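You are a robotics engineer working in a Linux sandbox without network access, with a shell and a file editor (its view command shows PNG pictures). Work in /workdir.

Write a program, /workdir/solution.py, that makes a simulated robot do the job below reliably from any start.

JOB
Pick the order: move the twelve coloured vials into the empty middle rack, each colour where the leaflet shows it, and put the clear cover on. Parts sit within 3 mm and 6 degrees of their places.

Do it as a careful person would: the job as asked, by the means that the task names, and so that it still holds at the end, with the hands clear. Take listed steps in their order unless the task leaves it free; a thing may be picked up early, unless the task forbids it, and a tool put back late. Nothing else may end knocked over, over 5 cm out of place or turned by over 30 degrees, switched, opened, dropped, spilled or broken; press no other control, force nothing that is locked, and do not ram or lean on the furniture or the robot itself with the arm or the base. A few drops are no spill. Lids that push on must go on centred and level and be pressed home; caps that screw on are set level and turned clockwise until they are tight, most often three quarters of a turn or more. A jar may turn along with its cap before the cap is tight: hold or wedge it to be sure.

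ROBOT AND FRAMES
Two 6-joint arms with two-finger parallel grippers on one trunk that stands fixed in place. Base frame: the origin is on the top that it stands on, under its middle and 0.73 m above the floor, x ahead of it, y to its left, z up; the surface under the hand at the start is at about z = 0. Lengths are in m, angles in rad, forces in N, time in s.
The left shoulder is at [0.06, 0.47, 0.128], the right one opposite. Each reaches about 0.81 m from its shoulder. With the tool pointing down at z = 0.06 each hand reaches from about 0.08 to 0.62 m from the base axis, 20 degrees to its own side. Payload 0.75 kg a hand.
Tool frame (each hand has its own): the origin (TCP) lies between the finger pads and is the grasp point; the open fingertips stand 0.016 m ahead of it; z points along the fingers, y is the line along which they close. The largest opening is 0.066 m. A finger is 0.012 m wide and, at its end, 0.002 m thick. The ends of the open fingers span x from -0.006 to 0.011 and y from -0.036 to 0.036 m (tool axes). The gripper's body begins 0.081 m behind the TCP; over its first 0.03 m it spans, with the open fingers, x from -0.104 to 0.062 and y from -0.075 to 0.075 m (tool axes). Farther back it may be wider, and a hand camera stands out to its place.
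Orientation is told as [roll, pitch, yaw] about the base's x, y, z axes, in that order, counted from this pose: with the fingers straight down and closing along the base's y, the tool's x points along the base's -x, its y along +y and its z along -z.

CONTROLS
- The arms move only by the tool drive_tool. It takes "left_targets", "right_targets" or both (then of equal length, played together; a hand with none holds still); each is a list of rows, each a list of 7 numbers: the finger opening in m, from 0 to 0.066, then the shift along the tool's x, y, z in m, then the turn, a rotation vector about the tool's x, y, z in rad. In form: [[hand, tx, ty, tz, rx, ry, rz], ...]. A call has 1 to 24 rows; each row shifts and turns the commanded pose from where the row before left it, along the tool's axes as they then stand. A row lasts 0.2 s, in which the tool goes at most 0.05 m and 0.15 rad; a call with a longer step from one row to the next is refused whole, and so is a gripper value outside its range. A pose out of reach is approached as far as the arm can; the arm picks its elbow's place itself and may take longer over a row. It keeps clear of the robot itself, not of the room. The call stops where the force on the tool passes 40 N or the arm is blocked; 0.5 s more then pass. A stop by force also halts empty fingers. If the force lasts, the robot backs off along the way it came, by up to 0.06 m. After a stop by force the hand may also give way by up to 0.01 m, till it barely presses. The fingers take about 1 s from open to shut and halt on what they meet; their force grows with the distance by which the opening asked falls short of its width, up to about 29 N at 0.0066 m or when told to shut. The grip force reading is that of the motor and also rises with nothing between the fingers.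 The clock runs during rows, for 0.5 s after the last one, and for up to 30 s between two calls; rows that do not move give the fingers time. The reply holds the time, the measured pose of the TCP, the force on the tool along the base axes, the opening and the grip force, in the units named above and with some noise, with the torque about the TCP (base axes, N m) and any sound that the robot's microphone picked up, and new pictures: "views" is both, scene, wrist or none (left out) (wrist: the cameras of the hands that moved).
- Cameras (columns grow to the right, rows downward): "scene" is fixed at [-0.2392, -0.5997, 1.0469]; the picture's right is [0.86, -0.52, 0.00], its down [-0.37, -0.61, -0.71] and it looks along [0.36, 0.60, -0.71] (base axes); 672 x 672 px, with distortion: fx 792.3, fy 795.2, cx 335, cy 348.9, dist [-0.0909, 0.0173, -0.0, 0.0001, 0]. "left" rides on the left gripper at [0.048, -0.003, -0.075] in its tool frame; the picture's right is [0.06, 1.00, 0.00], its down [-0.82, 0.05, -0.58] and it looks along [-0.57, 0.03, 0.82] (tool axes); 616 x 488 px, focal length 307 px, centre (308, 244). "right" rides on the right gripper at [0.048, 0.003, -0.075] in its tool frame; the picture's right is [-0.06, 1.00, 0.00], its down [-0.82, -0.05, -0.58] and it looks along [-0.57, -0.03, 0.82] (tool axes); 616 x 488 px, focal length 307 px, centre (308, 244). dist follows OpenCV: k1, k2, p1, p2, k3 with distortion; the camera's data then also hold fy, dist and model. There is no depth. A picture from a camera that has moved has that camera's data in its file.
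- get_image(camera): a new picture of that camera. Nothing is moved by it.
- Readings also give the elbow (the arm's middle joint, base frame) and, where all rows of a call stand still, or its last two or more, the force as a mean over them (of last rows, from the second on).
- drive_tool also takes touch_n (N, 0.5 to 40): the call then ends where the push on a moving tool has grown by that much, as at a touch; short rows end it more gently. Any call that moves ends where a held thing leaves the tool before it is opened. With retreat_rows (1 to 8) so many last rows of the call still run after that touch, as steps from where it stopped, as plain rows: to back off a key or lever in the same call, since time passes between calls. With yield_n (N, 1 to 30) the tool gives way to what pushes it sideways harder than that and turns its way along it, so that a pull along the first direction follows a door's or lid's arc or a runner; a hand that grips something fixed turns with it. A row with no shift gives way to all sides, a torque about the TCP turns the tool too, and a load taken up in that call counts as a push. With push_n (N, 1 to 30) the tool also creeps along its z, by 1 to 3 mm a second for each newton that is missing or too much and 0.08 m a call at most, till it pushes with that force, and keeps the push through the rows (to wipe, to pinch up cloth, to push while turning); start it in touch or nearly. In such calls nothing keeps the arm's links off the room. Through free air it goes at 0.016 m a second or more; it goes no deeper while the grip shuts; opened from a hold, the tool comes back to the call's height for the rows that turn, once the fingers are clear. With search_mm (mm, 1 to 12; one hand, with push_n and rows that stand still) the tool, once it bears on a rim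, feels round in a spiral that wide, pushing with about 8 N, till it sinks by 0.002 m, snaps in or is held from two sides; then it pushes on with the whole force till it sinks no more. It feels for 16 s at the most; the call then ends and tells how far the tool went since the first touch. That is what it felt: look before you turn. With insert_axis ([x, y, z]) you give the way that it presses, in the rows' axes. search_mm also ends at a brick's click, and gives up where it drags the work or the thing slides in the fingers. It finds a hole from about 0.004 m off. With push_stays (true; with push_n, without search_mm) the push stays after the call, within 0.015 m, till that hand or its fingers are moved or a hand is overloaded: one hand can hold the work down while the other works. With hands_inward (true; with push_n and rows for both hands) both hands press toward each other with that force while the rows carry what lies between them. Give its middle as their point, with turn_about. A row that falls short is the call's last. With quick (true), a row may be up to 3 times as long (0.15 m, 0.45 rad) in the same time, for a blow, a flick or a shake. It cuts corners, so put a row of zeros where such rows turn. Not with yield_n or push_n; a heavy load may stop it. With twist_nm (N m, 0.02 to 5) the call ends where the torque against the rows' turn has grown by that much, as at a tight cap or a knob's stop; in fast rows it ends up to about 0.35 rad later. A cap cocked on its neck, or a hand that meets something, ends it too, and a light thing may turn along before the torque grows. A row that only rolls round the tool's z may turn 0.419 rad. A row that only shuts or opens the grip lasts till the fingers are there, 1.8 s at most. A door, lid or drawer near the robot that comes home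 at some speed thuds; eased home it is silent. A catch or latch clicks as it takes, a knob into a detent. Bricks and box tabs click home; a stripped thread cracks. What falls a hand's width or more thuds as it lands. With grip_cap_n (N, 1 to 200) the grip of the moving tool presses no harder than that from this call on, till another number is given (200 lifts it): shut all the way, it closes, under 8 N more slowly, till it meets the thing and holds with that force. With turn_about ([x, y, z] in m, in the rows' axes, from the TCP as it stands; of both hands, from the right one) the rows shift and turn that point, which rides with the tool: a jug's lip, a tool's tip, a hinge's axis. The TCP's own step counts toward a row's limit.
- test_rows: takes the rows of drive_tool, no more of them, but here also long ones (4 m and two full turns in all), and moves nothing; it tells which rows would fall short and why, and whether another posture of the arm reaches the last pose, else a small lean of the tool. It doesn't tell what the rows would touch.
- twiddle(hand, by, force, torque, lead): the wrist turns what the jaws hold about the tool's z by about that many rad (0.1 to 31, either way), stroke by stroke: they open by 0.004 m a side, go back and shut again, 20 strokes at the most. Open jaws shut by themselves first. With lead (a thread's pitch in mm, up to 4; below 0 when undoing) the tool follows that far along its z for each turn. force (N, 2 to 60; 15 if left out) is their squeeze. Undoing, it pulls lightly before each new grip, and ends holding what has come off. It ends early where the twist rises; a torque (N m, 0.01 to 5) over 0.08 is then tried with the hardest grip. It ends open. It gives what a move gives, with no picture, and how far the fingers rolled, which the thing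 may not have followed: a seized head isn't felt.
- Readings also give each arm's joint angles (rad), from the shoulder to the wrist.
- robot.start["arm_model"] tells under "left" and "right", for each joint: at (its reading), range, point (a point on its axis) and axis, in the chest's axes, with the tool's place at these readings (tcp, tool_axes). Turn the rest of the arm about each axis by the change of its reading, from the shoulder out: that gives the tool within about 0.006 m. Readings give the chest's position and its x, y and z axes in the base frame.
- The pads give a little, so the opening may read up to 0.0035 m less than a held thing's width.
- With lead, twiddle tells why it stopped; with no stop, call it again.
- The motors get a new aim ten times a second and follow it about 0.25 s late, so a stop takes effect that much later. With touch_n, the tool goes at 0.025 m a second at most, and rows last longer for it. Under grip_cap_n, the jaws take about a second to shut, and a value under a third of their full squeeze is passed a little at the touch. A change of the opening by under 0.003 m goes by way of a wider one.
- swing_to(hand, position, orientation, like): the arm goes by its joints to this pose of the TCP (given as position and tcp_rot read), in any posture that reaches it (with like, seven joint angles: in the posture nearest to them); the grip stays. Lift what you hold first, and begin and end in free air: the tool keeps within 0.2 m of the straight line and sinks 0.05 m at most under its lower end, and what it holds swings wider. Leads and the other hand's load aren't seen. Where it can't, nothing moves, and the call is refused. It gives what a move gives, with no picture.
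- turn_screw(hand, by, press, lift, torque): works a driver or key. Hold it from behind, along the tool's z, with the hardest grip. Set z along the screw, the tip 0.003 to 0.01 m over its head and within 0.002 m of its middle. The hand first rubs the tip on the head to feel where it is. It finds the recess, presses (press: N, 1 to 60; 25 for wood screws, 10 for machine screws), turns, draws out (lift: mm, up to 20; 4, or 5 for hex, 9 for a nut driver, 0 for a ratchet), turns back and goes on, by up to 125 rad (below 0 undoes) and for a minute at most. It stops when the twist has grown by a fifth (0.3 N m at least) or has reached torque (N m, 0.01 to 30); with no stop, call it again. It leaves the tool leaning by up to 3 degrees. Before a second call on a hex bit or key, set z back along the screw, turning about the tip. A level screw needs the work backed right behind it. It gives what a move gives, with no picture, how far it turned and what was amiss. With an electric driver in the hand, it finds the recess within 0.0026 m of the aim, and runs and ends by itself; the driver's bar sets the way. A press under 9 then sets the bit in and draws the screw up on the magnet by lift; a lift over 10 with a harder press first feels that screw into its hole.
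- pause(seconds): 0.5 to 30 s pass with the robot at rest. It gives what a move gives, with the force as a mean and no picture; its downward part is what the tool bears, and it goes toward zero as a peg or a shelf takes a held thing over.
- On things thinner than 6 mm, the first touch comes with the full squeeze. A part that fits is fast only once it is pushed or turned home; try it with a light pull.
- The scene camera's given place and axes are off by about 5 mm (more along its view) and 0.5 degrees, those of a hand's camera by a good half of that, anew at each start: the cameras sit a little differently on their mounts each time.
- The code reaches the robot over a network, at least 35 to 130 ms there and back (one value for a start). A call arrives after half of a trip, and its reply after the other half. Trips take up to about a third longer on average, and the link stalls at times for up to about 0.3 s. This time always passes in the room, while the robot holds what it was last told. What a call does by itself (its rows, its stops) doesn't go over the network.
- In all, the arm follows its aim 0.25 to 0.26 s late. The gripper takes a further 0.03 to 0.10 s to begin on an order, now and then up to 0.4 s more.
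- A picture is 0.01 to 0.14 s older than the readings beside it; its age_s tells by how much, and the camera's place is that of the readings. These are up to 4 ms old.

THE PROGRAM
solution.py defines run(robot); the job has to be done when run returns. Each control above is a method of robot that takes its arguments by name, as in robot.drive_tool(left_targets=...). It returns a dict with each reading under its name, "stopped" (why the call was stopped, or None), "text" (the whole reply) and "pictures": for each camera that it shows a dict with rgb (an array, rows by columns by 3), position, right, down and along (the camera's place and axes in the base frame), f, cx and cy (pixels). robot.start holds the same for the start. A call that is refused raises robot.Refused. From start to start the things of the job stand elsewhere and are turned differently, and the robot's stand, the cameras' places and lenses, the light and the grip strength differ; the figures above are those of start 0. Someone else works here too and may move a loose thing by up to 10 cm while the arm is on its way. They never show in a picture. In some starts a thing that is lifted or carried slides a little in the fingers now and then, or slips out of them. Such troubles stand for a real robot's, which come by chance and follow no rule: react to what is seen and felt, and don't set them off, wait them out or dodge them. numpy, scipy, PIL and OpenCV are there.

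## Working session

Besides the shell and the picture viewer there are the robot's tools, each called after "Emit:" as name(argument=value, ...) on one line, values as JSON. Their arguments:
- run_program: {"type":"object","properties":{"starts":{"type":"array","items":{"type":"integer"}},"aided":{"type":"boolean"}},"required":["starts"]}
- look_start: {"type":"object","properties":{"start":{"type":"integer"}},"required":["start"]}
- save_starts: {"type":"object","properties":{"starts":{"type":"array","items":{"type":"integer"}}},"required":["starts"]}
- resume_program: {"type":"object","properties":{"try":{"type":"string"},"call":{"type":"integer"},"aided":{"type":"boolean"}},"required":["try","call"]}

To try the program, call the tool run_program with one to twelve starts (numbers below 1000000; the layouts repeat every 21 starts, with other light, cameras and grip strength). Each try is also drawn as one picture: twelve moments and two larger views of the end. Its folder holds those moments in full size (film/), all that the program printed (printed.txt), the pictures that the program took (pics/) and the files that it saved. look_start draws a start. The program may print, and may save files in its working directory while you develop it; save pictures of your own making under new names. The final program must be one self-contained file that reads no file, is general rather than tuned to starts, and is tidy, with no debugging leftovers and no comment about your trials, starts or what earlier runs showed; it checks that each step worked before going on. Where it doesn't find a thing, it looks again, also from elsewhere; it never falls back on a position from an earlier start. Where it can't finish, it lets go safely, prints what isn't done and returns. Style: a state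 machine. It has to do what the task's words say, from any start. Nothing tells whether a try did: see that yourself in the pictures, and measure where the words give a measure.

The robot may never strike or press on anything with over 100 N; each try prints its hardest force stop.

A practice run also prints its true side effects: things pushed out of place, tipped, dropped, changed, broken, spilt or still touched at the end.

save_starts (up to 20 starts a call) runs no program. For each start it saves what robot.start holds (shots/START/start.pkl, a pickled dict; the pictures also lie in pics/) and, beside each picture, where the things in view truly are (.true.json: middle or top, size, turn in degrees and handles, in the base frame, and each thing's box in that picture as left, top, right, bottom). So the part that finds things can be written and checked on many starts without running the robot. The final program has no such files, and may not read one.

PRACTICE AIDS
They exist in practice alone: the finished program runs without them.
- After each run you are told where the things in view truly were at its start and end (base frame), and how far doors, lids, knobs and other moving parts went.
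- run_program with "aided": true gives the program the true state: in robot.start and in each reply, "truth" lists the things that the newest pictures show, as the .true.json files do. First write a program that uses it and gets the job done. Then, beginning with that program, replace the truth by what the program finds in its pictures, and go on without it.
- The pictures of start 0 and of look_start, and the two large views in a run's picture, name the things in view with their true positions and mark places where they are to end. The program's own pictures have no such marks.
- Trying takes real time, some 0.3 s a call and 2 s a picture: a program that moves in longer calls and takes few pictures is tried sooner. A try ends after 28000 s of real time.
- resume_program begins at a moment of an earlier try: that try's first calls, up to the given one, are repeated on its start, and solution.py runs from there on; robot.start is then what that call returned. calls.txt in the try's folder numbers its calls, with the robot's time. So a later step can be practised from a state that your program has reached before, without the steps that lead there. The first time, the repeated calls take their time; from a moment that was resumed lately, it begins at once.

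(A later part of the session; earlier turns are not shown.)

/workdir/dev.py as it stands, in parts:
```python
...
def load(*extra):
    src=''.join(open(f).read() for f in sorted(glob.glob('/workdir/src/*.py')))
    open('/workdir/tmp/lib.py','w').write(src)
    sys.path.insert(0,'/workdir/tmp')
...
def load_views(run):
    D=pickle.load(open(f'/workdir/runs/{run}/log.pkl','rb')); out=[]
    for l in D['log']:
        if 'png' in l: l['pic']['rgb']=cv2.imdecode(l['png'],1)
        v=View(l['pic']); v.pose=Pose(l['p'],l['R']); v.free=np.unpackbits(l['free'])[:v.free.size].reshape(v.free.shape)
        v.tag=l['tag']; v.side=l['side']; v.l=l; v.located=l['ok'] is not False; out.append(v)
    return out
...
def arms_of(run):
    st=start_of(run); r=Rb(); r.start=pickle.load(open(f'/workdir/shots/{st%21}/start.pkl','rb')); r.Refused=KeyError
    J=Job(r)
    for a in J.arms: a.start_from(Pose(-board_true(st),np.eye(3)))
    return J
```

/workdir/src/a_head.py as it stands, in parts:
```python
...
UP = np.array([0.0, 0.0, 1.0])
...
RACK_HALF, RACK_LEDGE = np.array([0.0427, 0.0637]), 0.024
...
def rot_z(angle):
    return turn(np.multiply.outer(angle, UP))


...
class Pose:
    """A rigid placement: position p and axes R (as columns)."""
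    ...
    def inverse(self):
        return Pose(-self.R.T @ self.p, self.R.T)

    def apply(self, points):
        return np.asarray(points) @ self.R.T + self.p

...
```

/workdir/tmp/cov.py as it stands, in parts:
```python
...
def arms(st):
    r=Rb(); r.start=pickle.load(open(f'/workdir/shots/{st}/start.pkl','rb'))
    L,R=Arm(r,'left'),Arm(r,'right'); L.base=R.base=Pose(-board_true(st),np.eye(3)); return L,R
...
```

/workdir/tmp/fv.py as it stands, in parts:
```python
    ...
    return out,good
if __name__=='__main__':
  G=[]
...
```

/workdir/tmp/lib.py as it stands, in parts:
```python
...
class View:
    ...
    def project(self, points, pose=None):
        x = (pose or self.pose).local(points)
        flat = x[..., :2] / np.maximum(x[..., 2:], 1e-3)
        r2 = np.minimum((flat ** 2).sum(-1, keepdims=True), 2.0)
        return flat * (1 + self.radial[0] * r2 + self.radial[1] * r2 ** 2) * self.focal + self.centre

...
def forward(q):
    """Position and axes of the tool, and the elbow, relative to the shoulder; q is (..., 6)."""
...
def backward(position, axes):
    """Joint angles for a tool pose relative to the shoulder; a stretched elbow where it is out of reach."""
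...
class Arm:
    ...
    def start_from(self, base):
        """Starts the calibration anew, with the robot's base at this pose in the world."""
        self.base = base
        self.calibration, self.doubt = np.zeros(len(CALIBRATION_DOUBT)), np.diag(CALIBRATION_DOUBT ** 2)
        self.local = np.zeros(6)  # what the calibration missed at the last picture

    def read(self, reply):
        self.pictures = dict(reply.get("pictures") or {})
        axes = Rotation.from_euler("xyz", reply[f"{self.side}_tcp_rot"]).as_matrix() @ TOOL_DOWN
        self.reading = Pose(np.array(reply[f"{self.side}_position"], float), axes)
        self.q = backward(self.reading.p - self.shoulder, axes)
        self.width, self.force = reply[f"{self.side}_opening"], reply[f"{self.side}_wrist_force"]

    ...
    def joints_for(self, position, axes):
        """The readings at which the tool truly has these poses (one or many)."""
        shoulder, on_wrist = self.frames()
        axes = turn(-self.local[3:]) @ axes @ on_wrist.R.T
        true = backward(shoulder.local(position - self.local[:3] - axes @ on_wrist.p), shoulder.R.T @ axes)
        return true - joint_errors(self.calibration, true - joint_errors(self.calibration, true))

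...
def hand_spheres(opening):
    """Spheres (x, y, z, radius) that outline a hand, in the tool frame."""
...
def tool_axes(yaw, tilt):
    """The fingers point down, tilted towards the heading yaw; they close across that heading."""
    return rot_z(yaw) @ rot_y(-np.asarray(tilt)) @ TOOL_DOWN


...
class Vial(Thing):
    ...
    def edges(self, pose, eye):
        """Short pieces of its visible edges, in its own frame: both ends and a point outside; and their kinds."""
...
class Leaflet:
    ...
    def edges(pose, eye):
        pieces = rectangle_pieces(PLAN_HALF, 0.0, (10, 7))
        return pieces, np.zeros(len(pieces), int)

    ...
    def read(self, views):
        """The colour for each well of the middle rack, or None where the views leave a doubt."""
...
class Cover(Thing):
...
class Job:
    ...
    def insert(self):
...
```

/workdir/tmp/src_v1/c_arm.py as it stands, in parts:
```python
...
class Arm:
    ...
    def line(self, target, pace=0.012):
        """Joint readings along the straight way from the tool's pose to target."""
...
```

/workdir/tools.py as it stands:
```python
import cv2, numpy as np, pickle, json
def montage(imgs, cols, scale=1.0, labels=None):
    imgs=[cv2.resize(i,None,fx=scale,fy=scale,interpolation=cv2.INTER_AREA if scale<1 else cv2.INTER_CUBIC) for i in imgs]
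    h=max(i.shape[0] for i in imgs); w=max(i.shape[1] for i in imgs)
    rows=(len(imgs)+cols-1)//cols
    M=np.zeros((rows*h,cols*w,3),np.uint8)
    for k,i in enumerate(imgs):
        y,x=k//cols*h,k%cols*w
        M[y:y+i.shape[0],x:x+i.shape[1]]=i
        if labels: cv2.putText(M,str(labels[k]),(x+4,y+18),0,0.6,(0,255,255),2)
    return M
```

```bash
cd /workdir && cat > tmp/ko.py <<'E'
import sys; sys.path.insert(0,'/workdir')
from dev import *
import re
D=pickle.load(open('runs/015_start0/ko.pkl','rb'))
sh=np.array([0.06,0.47,0.128]); S=hand_spheres(0.026)
rec=[]
for side,ang,z,yaw,tilt,t in D:
    m=re.search(r'row ([\d, ]+) \(row (\d+): ([^;]*);(?: short by ([\d.]+))?',t)
    if 'body' not in m.group(3): continue
    k=int(m.group(2)); short=float(m.group(4))
    r=0.27-0.008*(k-1)+0.004
    u=np.array([np.cos(np.radians(ang)),np.sin(np.radians(ang)),0]); R=tool_axes(np.radians(yaw+ang),np.radians(tilt)); p=np.r_[0,0,z]+u*r
    q=backward(p-[0,0,0.128],R); pts=p+S[:,:3]@R.T
    rad=np.hypot(*pts[:,:2].T)-S[:,3]
    el=forward(q)[2]; a=np.array([0,0,0.128]); s=np.clip((pts-a)@el/(el@el),0,1); up=(np.linalg.norm(pts-a-s[:,None]*el,axis=1)-S[:,3])
    lo=pts[:,2]-S[:,3]
    rec.append((ang,z,yaw,tilt,r,q[2],up.min(),*[rad[lo<h].min() for h in (0.05,0.08,0.1,0.13,0.17)]))
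rec=np.array(rec)
np.set_printoptions(precision=3)
print(rec[rec[:,0]==-57])
E
python3 tmp/ko.py
```

```text
Traceback (most recent call last):
  File "/workdir/tmp/ko.py", line 17, in <module>
    rec.append((ang,z,yaw,tilt,r,q[2],up.min(),*[rad[lo<h].min() for h in (0.05,0.08,0.1,0.13,0.17)]))
                                                 ~~~~~~~~~~~~~^^
ValueError: zero-size array to reduction operation minimum which has no identity
```

```bash
cd /workdir && sed -i 's/rad\[lo<h\].min()/rad[lo<h].min(initial=1)/' tmp/ko.py && python3 tmp/ko.py
```

```text
[[ -57.       0.02  -120.     -45.       0.202    2.53     0.11     0.097    0.097    0.097    0.097    0.097]
 [ -57.       0.02  -120.     -20.       0.194    2.51     0.1      0.139    0.126    0.096    0.096    0.096]
 [ -57.       0.02  -120.       0.       0.17     2.493    0.086    0.128    0.112    0.085    0.085    0.085]
 [ -57.       0.02  -120.      20.       0.162    2.399    0.099    0.131    0.115    0.115    0.099    0.099]
 [ -57.       0.02  -120.      45.       0.146    2.288    0.107    0.121    0.115    0.115    0.115    0.115]
 [ -57.       0.02   -90.     -45.       0.17     2.386    0.093    0.121    0.106    0.106    0.095    0.095]
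 [ -57.       0.02   -90.     -20.       0.17     2.47     0.093    0.132    0.116    0.093    0.092    0.092]
 [ -57.       0.02   -90.       0.       0.17     2.493    0.093    0.133    0.116    0.091    0.091    0.091]
 [ -57.       0.02   -90.      20.       0.17     2.47     0.092    0.131    0.116    0.099    0.091    0.091]
 [ -57.       0.02   -90.      45.       0.178    2.364    0.109    0.129    0.12     0.107    0.107    0.107]
 [ -57.       0.02   -60.     -45.       0.146    2.288    0.1      0.121    0.115    0.115    0.104    0.104]
 [ -57.       0.02   -60.     -20.       0.154    2.424    0.077    0.123    0.107    0.106    0.076    0.076]
 [ -57.       0.02   -60.       0.       0.17     2.493    0.076    0.129    0.112    0.075    0.075    0.075]
 [ -57.       0.02   -60.      20.       0.186    2.534    0.091    0.132    0.083    0.083    0.083    0.083]
 [ -57.       0.02   -60.      45.       0.21     2.51     0.118    0.103    0.103    0.103    0.103    0.103]
 [ -57.       0.02   -30.     -45.       0.122    2.268    0.115    0.1      0.1      0.1      0.1      0.1  ]
 [ -57.       0.02   -30.     -20.       0.13     2.441    0.081    0.109    0.103    0.099    0.081    0.081]
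 [ -57.       0.02   -30.       0.       0.146    2.565    0.063    0.113    0.1      0.061    0.061    0.061]
 [ -57.       0.02   -30.      20.       0.186    2.629    0.081    0.136    0.072    0.072    0.072    0.072]
 [ -57.       0.02   -30.      45.       0.21     2.752    0.069    0.076    0.076    0.076    0.068    0.068]
 [ -57.       0.02     0.     -45.       0.114    2.264    0.119    0.098    0.098    0.098    0.098    0.098]
 [ -57.       0.02     0.     -20.       0.114    2.473    0.082    0.102    0.102    0.08     0.08     0.08 ]
 [ -57.       0.02     0.       0.       0.13     2.611    0.066    0.112    0.104    0.064    0.064    0.064]
 [ -57.       0.02     0.      20.       0.202    2.622    0.104    0.167    0.108    0.108    0.104    0.089]
 [ -57.       0.02    30.     -45.       0.138    2.212    0.126    0.116    0.116    0.116    0.116    0.116]
 [ -57.       0.02    30.     -20.       0.138    2.415    0.088    0.117    0.11     0.107    0.088    0.088]
 [ -57.       0.02    30.       0.       0.162    2.517    0.077    0.129    0.116    0.076    0.076    0.076]
 [ -57.       0.02    30.      20.       0.178    2.652    0.074    0.128    0.064    0.064    0.064    0.064]
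 [ -57.       0.02    30.      45.       0.218    2.732    0.075    0.084    0.084    0.084    0.074    0.074]
 [ -57.       0.02    60.     -45.       0.146    2.288    0.1      0.121    0.115    0.115    0.104    0.104]
 [ -57.       0.02    60.     -20.       0.17     2.374    0.092    0.139    0.123    0.121    0.092    0.092]
 [ -57.       0.02    60.       0.       0.178    2.468    0.084    0.137    0.12     0.083    0.083    0.083]
 [ -57.       0.02    60.      20.       0.186    2.534    0.091    0.132    0.083    0.083    0.083    0.083]
 [ -57.       0.02    60.      45.       0.202    2.53     0.111    0.096    0.096    0.096    0.096    0.096]
 [ -57.       0.02    90.     -45.       0.178    2.364    0.101    0.128    0.113    0.113    0.102    0.102]
 [ -57.       0.02    90.     -20.       0.17     2.47     0.093    0.132    0.116    0.093    0.092    0.092]
 [ -57.       0.02    90.       0.       0.17     2.493    0.093    0.133    0.116    0.091    0.091    0.091]
 [ -57.       0.02    90.      20.       0.17     2.47     0.092    0.131    0.116    0.099    0.091    0.091]
 [ -57.       0.02    90.      45.       0.17     2.386    0.102    0.121    0.113    0.1      0.1      0.1  ]
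 [ -57.       0.02   120.     -45.       0.218    2.489    0.125    0.112    0.112    0.112    0.112    0.112]
 [ -57.       0.02   120.     -20.       0.186    2.534    0.093    0.131    0.118    0.088    0.088    0.088]
 [ -57.       0.02   120.       0.       0.17     2.493    0.086    0.128    0.112    0.085    0.085    0.085]
 [ -57.       0.02   120.      20.       0.154    2.424    0.092    0.123    0.107    0.107    0.091    0.091]
 [ -57.       0.02   120.      45.       0.138    2.313    0.1      0.113    0.108    0.108    0.108    0.108]
 [ -57.       0.02   150.     -45.       0.242    2.666    0.092    0.101    0.101    0.101    0.094    0.094]
 [ -57.       0.02   150.     -20.       0.226    2.511    0.102    0.173    0.101    0.101    0.101    0.101]
 [ -57.       0.02   150.       0.       0.146    2.565    0.051    0.112    0.1      0.083    0.051    0.051]
 [ -57.       0.02   150.      20.       0.13     2.441    0.063    0.109    0.103    0.103    0.081    0.063]
 [ -57.       0.02   150.      45.       0.114    2.295    0.084    0.096    0.096    0.096    0.096    0.096]
 [ -57.       0.07  -120.       0.       0.154    2.437    0.075    1.       0.125    0.112    0.096    0.069]
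 [ -57.       0.07   -90.       0.       0.154    2.437    0.081    1.       0.127    0.117    0.1      0.076]
 [ -57.       0.07   -60.       0.       0.154    2.437    0.066    1.       0.123    0.113    0.096    0.059]
 [ -57.       0.07   -30.       0.       0.13     2.496    0.055    1.       0.105    0.097    0.085    0.047]
 [ -57.       0.07     0.       0.       0.122    2.514    0.061    1.       0.108    0.104    0.096    0.056]
 [ -57.       0.07    30.       0.       0.146    2.457    0.068    1.       0.121    0.113    0.1      0.061]
 [ -57.       0.07    60.       0.       0.162    2.416    0.073    1.       0.131    0.121    0.104    0.067]
 [ -57.       0.07    90.       0.       0.154    2.437    0.081    1.       0.127    0.117    0.1      0.076]
 [ -57.       0.07   120.       0.       0.154    2.437    0.075    1.       0.125    0.112    0.096    0.069]
 [ -57.       0.07   150.       0.       0.13     2.496    0.051    1.       0.107    0.097    0.085    0.037]]
```

```bash
cd /workdir && for s in 1 8 13 14 20; do echo "== $s"; grep -n "held\|TROUBLE" runs/014_start$s/out.txt | awk '/\] \[|\]$/ && /true tilt [0-9]+ \[/ || /TROUBLE/' | grep -v "no free way" | cut -c1-230; grep -c "^INSERT" runs/014_start$s/out.txt; grep -c "^SET_DOWN" runs/014_start$s/out.txt; tail -1 runs/014_start$s/out.txt; done
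```

```text
== 1
201:  TROUBLE Trouble('the rack does not look like the leaflet')
218:  TROUBLE Trouble('no yellow vial is in sight')
246:  TROUBLE Trouble('the rack does not look like the leaflet')
299:   held pic 172 0.39 step [ 0.3 -0.6  1.1 -8.5 -5.1  2.3] tilt 1.3 err(tool) [ 1.1  0.4 -1. ] true tilt 1 [0.39, 0.43, 0.34, 0.29, 0.3, 0.27, 0.28, 0.27]
301:   held pic 173 0.57 step [-0.3  0.6 -1.3  8.6  4.8 -6.9] tilt 0.9 err(tool) [0.2 0.1 0.7] true tilt 1 [0.57, 0.57, 0.35, 0.32, 0.24, 0.36, 0.26, 0.28]
12
0
END call 576 real 1457 troubles 3 picks 13
== 8
274:   held pic 104 0.53 step [  1.1   3.6  -7.3  74.6 -31.6  24.8] tilt 4.2 err(tool) [-1.5 -0.2  2. ] true tilt 0 [0.32, 0.53, 0.38, 0.44, 0.2, 0.28, 0.21, 0.4]
276:   held pic 105 0.51 step [ 0.3  0.4 -0.2  4.8 -6.8  9.8] tilt 4.3 err(tool) [-1.5 -0.1  1.5] true tilt 1 [0.51, 0.61, 0.49, 0.38, 0.33, 0.44, 0.22, 0.34]
281:  TROUBLE Trouble('the right arm stopped: stopped in row 6 (right hand): the held thing left the tool; the commanded pose is now the measured one')
13
3
END call 524 real 1081 troubles 20 picks 15
== 13
228:   held pic 90 0.47 step [ 0.1  0.3  0.2  8.  -0.8  0.1] tilt 0.2 err(tool) [0.1 0.  0.8] true tilt 0 [0.47, 0.49, 0.41, 0.4, 0.21, 0.33, 0.24, 0.36]
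12
0
END call 528 real 1065 troubles 0 picks 13
== 14
201:   held pic 90 0.47 step [ 1.2 -1.6 -1.1 48.8 33.9  5.2] tilt 150.5 err(tool) [ -1.4   0.5 -18. ] true tilt 90 [0.34, 0.3, 0.33, 0.38, 0.28, 0.33, 0.27, 0.47]
204:   held pic 91 0.94 step [ -0.2   0.7  -2.  -32.3 -60.1 -12.1] tilt 28.5 err(tool) [-0.4 -0.5  0.2] true tilt 29 [0.2, 0.37, 0.38, 0.25, 0.29, 0.24, 0.94]
210:   held pic 93 0.61 step [ 0.1  0.  -0.1  4.1  6.3  0.3] tilt 1.7 err(tool) [ 0.4 -0.8  0.9] true tilt 2 [0.61, 0.56, 0.47, 0.35, 0.2, 0.14, 0.12, 0.16]
212:   held pic 94 0.61 step [ 0.   0.  -0.1  1.1 -0.8 -0. ] tilt 0.4 err(tool) [ 0.1 -0.9  0. ] true tilt 0 [0.61, 0.61, 0.31, 0.58, 0.21, 0.21, 0.12, 0.29]
12
9
END call 688 real 1551 troubles 0 picks 21
== 20
12
4
END call 586 real 1252 troubles 0 picks 17
```

```bash
cd /workdir && python3 - <<'E'
import re,glob,numpy as np
np.set_printoptions(precision=1,suppress=True,linewidth=200)
for f in sorted(glob.glob('runs/01[234]_start*/out.txt')):
    L=open(f).read().splitlines(); E=[]; 
    for i,l in enumerate(L):
        m=re.match(r'\s+held pic (\d+) ([\d.]+) step \[([^]]*)\] tilt ([\d.]+) err\(tool\) \[([^]]*)\] true tilt (\d+)',l)
        if m:
            st=np.array(m.group(3).split(),float); e=np.array(m.group(5).split(),float); E.append(e)
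            if np.linalg.norm(st[:3])>2.5 or np.abs(st[3:]).max()>60 or np.abs(e).max()>2.5: print(f[5:16],l[:170])
    if E: E=np.array(E); print(f,len(E),'err mean',E.mean(0),'sd',E.std(0))
E
```

```text
014_start0/    held pic 125 0.68 step [ -1.   -0.2  -2.5  -1.7 -28.    5.5] tilt 85.9 err(tool) [-0.5  0.6  0.8] true tilt 83 
runs/014_start0/out.txt 33 err mean [-0.3 -0.3  0.5] sd [0.6 0.6 0.7]
runs/014_start1/out.txt 39 err mean [-0.  -0.1  0.2] sd [0.8 0.5 0.8]
runs/014_start13/out.txt 39 err mean [-0.4 -0.2  0.6] sd [0.5 0.3 0.8]
014_start14    held pic 62 0.93 step [ 0.8  0.6 -0.9 -5.8 10.4  0.1] tilt 0.7 err(tool) [-1.3  0.7  2.6] true tilt 1 
014_start14    held pic 63 0.86 step [ 0.4  0.3 -0.5 -8.2 10.4  0. ] tilt 0.6 err(tool) [-1.2  0.9  2.7] true tilt 2 
014_start14    held pic 90 0.47 step [ 1.2 -1.6 -1.1 48.8 33.9  5.2] tilt 150.5 err(tool) [ -1.4   0.5 -18. ] true tilt 90 [0.34, 0.3, 0.33, 0.38, 0.28, 0.33, 0.27, 0.47]
014_start14    held pic 91 0.94 step [ -0.2   0.7  -2.  -32.3 -60.1 -12.1] tilt 28.5 err(tool) [-0.4 -0.5  0.2] true tilt 29 [0.2, 0.37, 0.38, 0.25, 0.29, 0.24, 0.94]
runs/014_start14/out.txt 65 err mean [-0.5  0.1  0.3] sd [0.6 0.5 2.4]
014_start20    held pic 55 0.73 step [  1.3  -0.   -2.2   0.5 -10.5   0.8] tilt 90.2 err(tool) [-0.8 -0.3  1.8] true tilt 89 
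014_start20    held pic 57 0.73 step [ 0.4  0.  -0.3  6.7 -7.7  0. ] tilt 0.4 err(tool) [-1.2 -0.4  2.9] true tilt 1 
runs/014_start20/out.txt 51 err mean [-0.3 -0.3  0.4] sd [0.5 0.6 0.9]
014_start8/    held pic 104 0.53 step [  1.1   3.6  -7.3  74.6 -31.6  24.8] tilt 4.2 err(tool) [-1.5 -0.2  2. ] true tilt 0 [0.32, 0.53, 0.38, 0.44, 0.2, 0.28, 0.21, 0.4]
014_start8/    held pic 106 0.76 step [  1.1  -2.2   0.8 -48.7 -16.2 -20.5] tilt 1.9 err(tool) [-0.6  0.6  0.5] true tilt 4 
runs/014_start8/out.txt 50 err mean [-0.1 -0.2  0.4] sd [0.5 0.5 0.7]
```

```bash
cd /workdir && sed -n 194,214p runs/014_start14/out.txt | cut -c1-220; sed -n 190,222p runs/014_start1/out.txt | cut -c1-250; cat > tmp/show.py <<'E'
import sys; sys.path.insert(0,'/workdir')
from dev import *
def draw_fit(v,im,s,k=-1):
    for col,g,p,sp,r in v.l.get('fits',[])[:] if k is None else v.l.get('fits',[])[k:k+1 or None]:
        pose=Pose(*p); th=Vial(col,pose) if col>=0 else Cover(pose)
        pcs,kind=th.edges(pose,v.pose.p)
        for a,b in zip(v.project(pose.apply(pcs[:,0])),v.project(pose.apply(pcs[:,1]))):
            cv2.line(im,tuple(np.rint((a+.5)*s-.5).astype(int).tolist()),tuple(np.rint((b+.5)*s-.5).astype(int).tolist()),(255,0,255),1)
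if __name__=='__main__':
    ims=[]; cache={}
    for a in sys.argv[1:]:
        run,n,*k=a.split(':')
        if run not in cache: cache={run:load_views(run)}
        v=cache[run][int(n)]; im=v.rgb[...,::-1].copy()
        if k: draw_fit(v,im,1,None if k[0]=='a' else int(k[0]))
        cv2.putText(im,a,(5,15),0,0.5,(0,255,255),1); ims.append(im)
    while len(ims)%2: ims.append(np.zeros_like(ims[0]))
    cv2.imwrite('/workdir/tmp/show.png',np.vstack([np.hstack(ims[i:i+2]) for i in range(0,len(ims),2)]))
E
python3 tmp/show.py 014_start14:90:0 014_start14:90:7 014_start8:103:0 014_start8:104:1
```

```text
CHOOSE call 390 t 557.2 real 910
   -> TAKE right 1 [-87.2 -92.1  14.5] well 7 val -5.2 beta -52.0 hold [ 3.3  0.  13.5] tool [-83.2 -96.2  27.1] q [ 1.   0.6  1.7  0.9  0.9 -1.9]
TAKE call 390 t 557.2 real 911
   fit pic 88 0.61 step [-0.8  0.3 -0.1 -0.2 -0.2 -3.3] tilt 90.0 err(tool) [-0.4 -0.2 -0.2] true tilt 89
   fit pic 89 0.64 step [-0.1  0.1 -0.1 -0.1 -0.1 -3.1] tilt 90.0 err(tool) [-0.4 -0.2 -0.1] true tilt 89
   creep r [ 0.5 -0.7 -3.   2.6  1.5] t [ 0.3  2.   1.8 -1.7 -2.3] z [12.  9.  3.  2.  0.] F [2. 3. 2. 3. 2.]
CARRY call 400 t 572.0 real 933
   held pic 90 0.47 step [ 1.2 -1.6 -1.1 48.8 33.9  5.2] tilt 150.5 err(tool) [ -1.4   0.5 -18. ] true tilt 90 [0.34, 0.3, 0.33, 0.38, 0.28, 0.33, 0.27, 0.47]
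   -> SET_DOWN right 1 [-87.4 -93.2  81.3] well 7 val -8.3 beta -113.0 hold [ 3.5  0.2 12.1] tool [-93.3 -86.1  24.3] q [ 1.4  0.8  1.2 -0.3  1.3 -0.8]
SET_DOWN call 400 t 572.0 real 934
   held pic 91 0.94 step [ -0.2   0.7  -2.  -32.3 -60.1 -12.1] tilt 28.5 err(tool) [-0.4 -0.5  0.2] true tilt 29 [0.2, 0.37, 0.38, 0.25, 0.29, 0.24, 0.94]
CARRY call 402 t 579.1 real 945
   held pic 92 0.94 step [-0.  -0.  -0.1 -0.5  0.8  0.5] tilt 28.3 err(tool) [-0.5 -0.5 -0.1] true tilt 28 
   -> SET_DOWN right 1 [-88.5 -92.2 109.8] well 7 val -3.5 beta -52.0 hold [ 2.1 -0.1 13.6] tool [ -79.6 -275.9   55.7] q [0.5 0.4 2.  0.8 1.3 0.6]
SET_DOWN call 402 t 579.1 real 946
   pic 93 right loc False [0. 0. 0. 0. 0. 0.] (0.38, 21)
   held pic 93 0.61 step [ 0.1  0.  -0.1  4.1  6.3  0.3] tilt 1.7 err(tool) [ 0.4 -0.8  0.9] true tilt 2 [0.61, 0.56, 0.47, 0.35, 0.2, 0.14, 0.12, 0.16]
   pic 94 right loc False [0. 0. 0. 0. 0. 0.] (0.5, 12)
   held pic 94 0.61 step [ 0.   0.  -0.1  1.1 -0.8 -0. ] tilt 0.4 err(tool) [ 0.1 -0.9  0. ] true tilt 0 [0.61, 0.61, 0.31, 0.58, 0.21, 0.21, 0.12, 0.29]
   creep r [ 0.3 -0.2 -0.6 -1.  -0.9  0.1  0.6  1. ] t [ 0.3 -0.2  0.6  1.1  0.7 -0.  -0.2 -0.4] z [19. 15. 12.  9.  7.  4.  3.  3.] F [ 3.  3.  3.  2.  3.  2.  9. 15.]
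   creep r [-1.7  0.5 -0.4  0.6] t [-0.3 -0.3  0.7  0.4] z [-8. -4. -1. -0.] F [-5. -5. -5. -5.]
CHOOSE call 448 t 592.8 real 993
CHECK_RACK call 448 t 592.8 real 993
   fit pic 86 0.66 step [ 0.3  0.5  0.3  0.6  0.5 -0. ] tilt 0.0 err(tool) [ 0.7 -0.4  0.1] true tilt 0
   votes red 0.57 4
   fit pic 86 0.69 step [ 0.4  0.3 -0.1  2.3  2.   0. ] tilt 0.1 err(tool) [-0.3 -0.6 -0. ] true tilt 0
   votes red 0.64 4
   fit pic 86 0.62 step [ 0.3 -0.2 -0.  -0.1  4.7 -0. ] tilt 0.3 err(tool) [ 0.6 -0.3 -0.1] true tilt 0
   votes red 0.53 4
   fit pic 86 0.44 step [ 0.2  0.3 -0.1 -1.  -0.3  0. ] tilt 0.0 err(tool) [-0.2 -0.4 -0.4] true tilt 0
   votes yellow 0.47 4
   fit pic 86 0.13 step [ 0.1  0.1  0.1 -1.1  1.9 -0. ] tilt 0.2 err(tool) [-0.1 -0.3  0. ] true tilt 0
  TROUBLE Trouble('the rack does not look like the leaflet')
RECOVER call 452 t 600.1 real 1004
SURVEY call 452 t 600.1 real 1004
   votes red 0.76 6
   votes red 0.5 7
   votes red 0.47 7
   votes yellow 0.16 6
   votes yellow 0.08 3
   votes yellow 0.42 7
   votes green 0.82 4
   votes green 0.87 4
   votes green 0.79 8
   votes black 0.44 6
   votes black 0.4 4
   votes black 0.49 3
    [('r', [27, 46, 52], 1.79), ('r', [27, -45, 52], 1.67), ('r', [1, -15, 52], 1.57), ('y', [27, 16, 52], 1.66), ('y', [0, -44, 52], 1.52), ('g', [0, 45, 52], 1.8), ('g', [-27, 16, 52], 1.59), ('g', [27, -15, 52], 1.51), ('b', [-27, -44, 52], 1.79),
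CHOOSE call 476 t 664.0 real 1097
  TROUBLE Trouble('no yellow vial is in sight')
RECOVER call 476 t 664.0 real 1097
SURVEY call 476 t 664.0 real 1097
   votes red 0.75 9
   votes red 0.56 9
```

View /workdir/tmp/show.png

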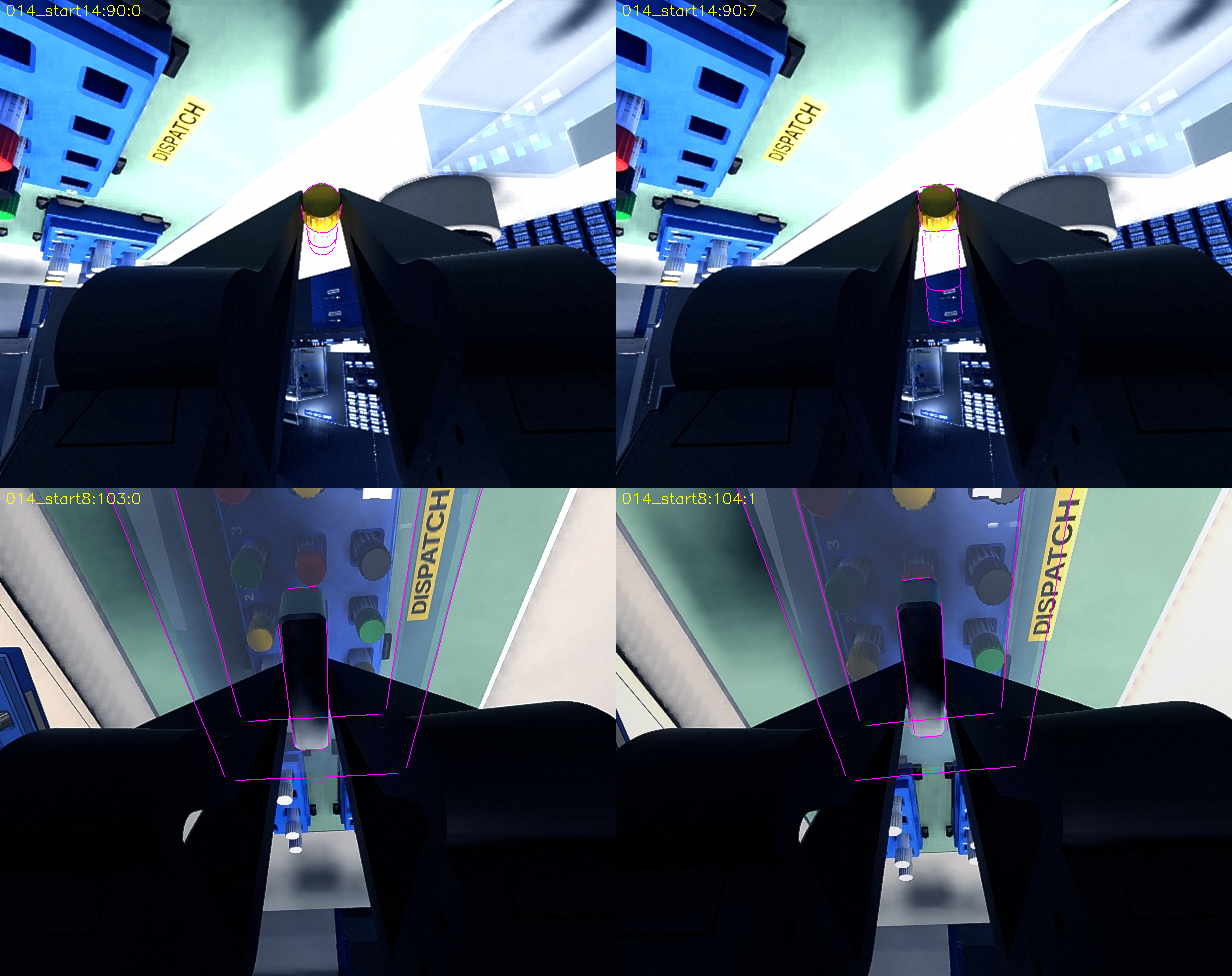

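```bash
cd /workdir && python3 tmp/show.py 014_start1:83 014_start1:84 014_start1:85 014_start1:86:a
```

```text
(no output)
```

View /workdir/tmp/show.png

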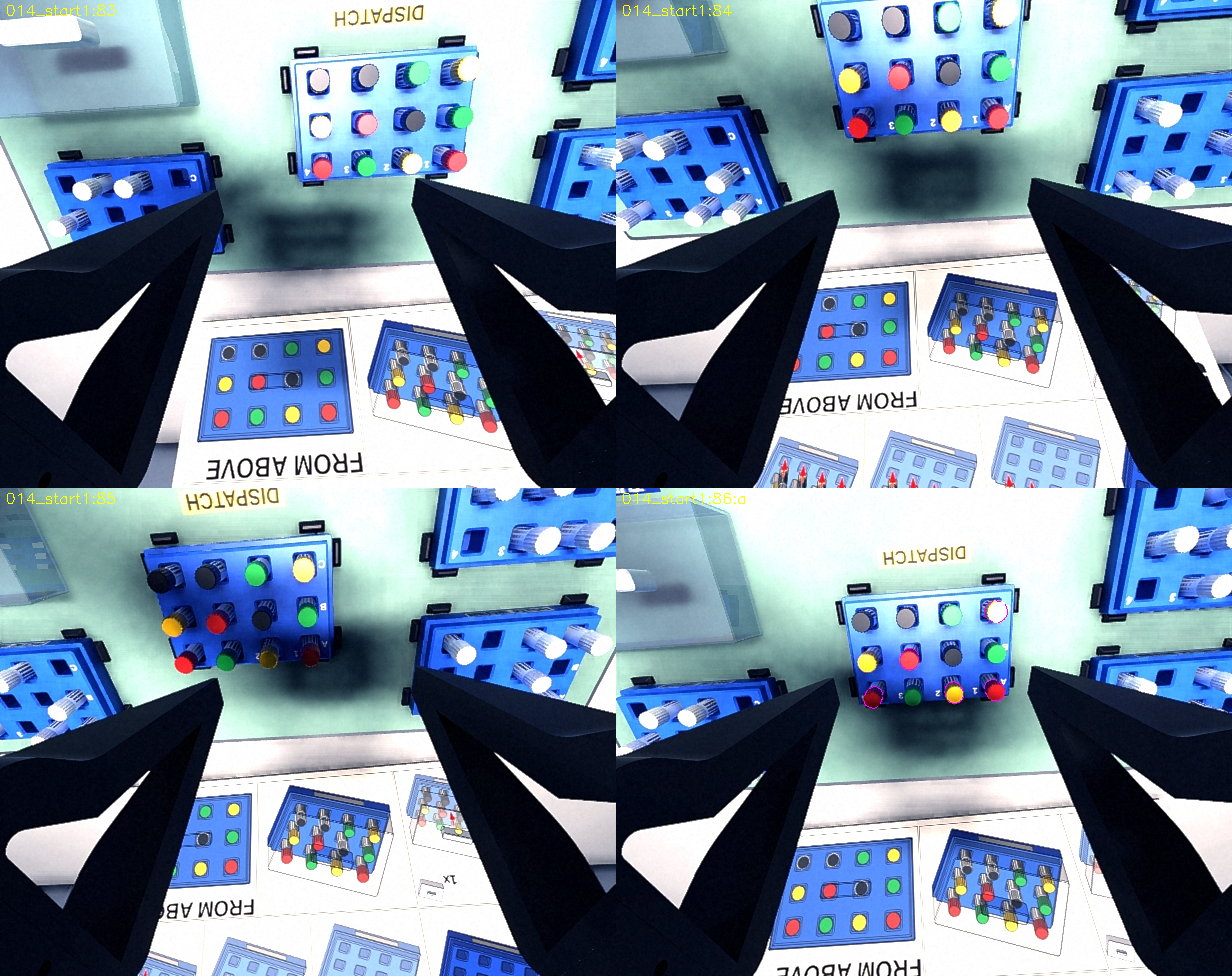

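```bash
cd /workdir && cat > tmp/seat.py <<'E'
import sys; sys.path.insert(0,'/workdir')
from dev import *
run='014_start8'; D=pickle.load(open(f'runs/{run}/log.pkl','rb')); J=arms_of(run)
for a,(p,R,c) in zip(J.arms,D['arms']): a.start_from(Pose(p,R)); a.calibration=c
A=J.arms[0]
for n,k in ((103,0),(105,0)):
    l=D['log'][n]; hold=Pose(*l['tool']).inverse()@Pose(*l['fits'][k][2])
    for R in rot_z(np.array([0,np.pi])):
        t=Pose(RACK_LEDGE*UP,R)@hold.inverse()
        print(n,t.p,A.joints_for(t.p,t.R),A.joints_for(t.p+0.074*UP,t.R))
E
python3 tmp/seat.py
```

```text
103 [-0.    0.    0.09] [ 1.13  0.87  0.84  0.06  1.26 -0.41] [ 1.13  0.87  0.6   0.06  1.5  -0.39]
103 [ 0.   -0.    0.09] [ 1.17  1.3   0.02 -0.07  1.95  2.77] [ 1.17  1.19  0.02 -0.07  2.06  2.76]
105 [0.   0.   0.09] [ 1.13  0.96  0.65  0.06  1.45 -0.36] [ 1.13  1.03  0.27  0.06  1.76 -0.34]
105 [-0.   -0.    0.09] [ 1.17  1.07  0.44 -0.06  1.67  2.82] [ 1.17  1.16  0.02 -0.07  2.    2.8 ]
```

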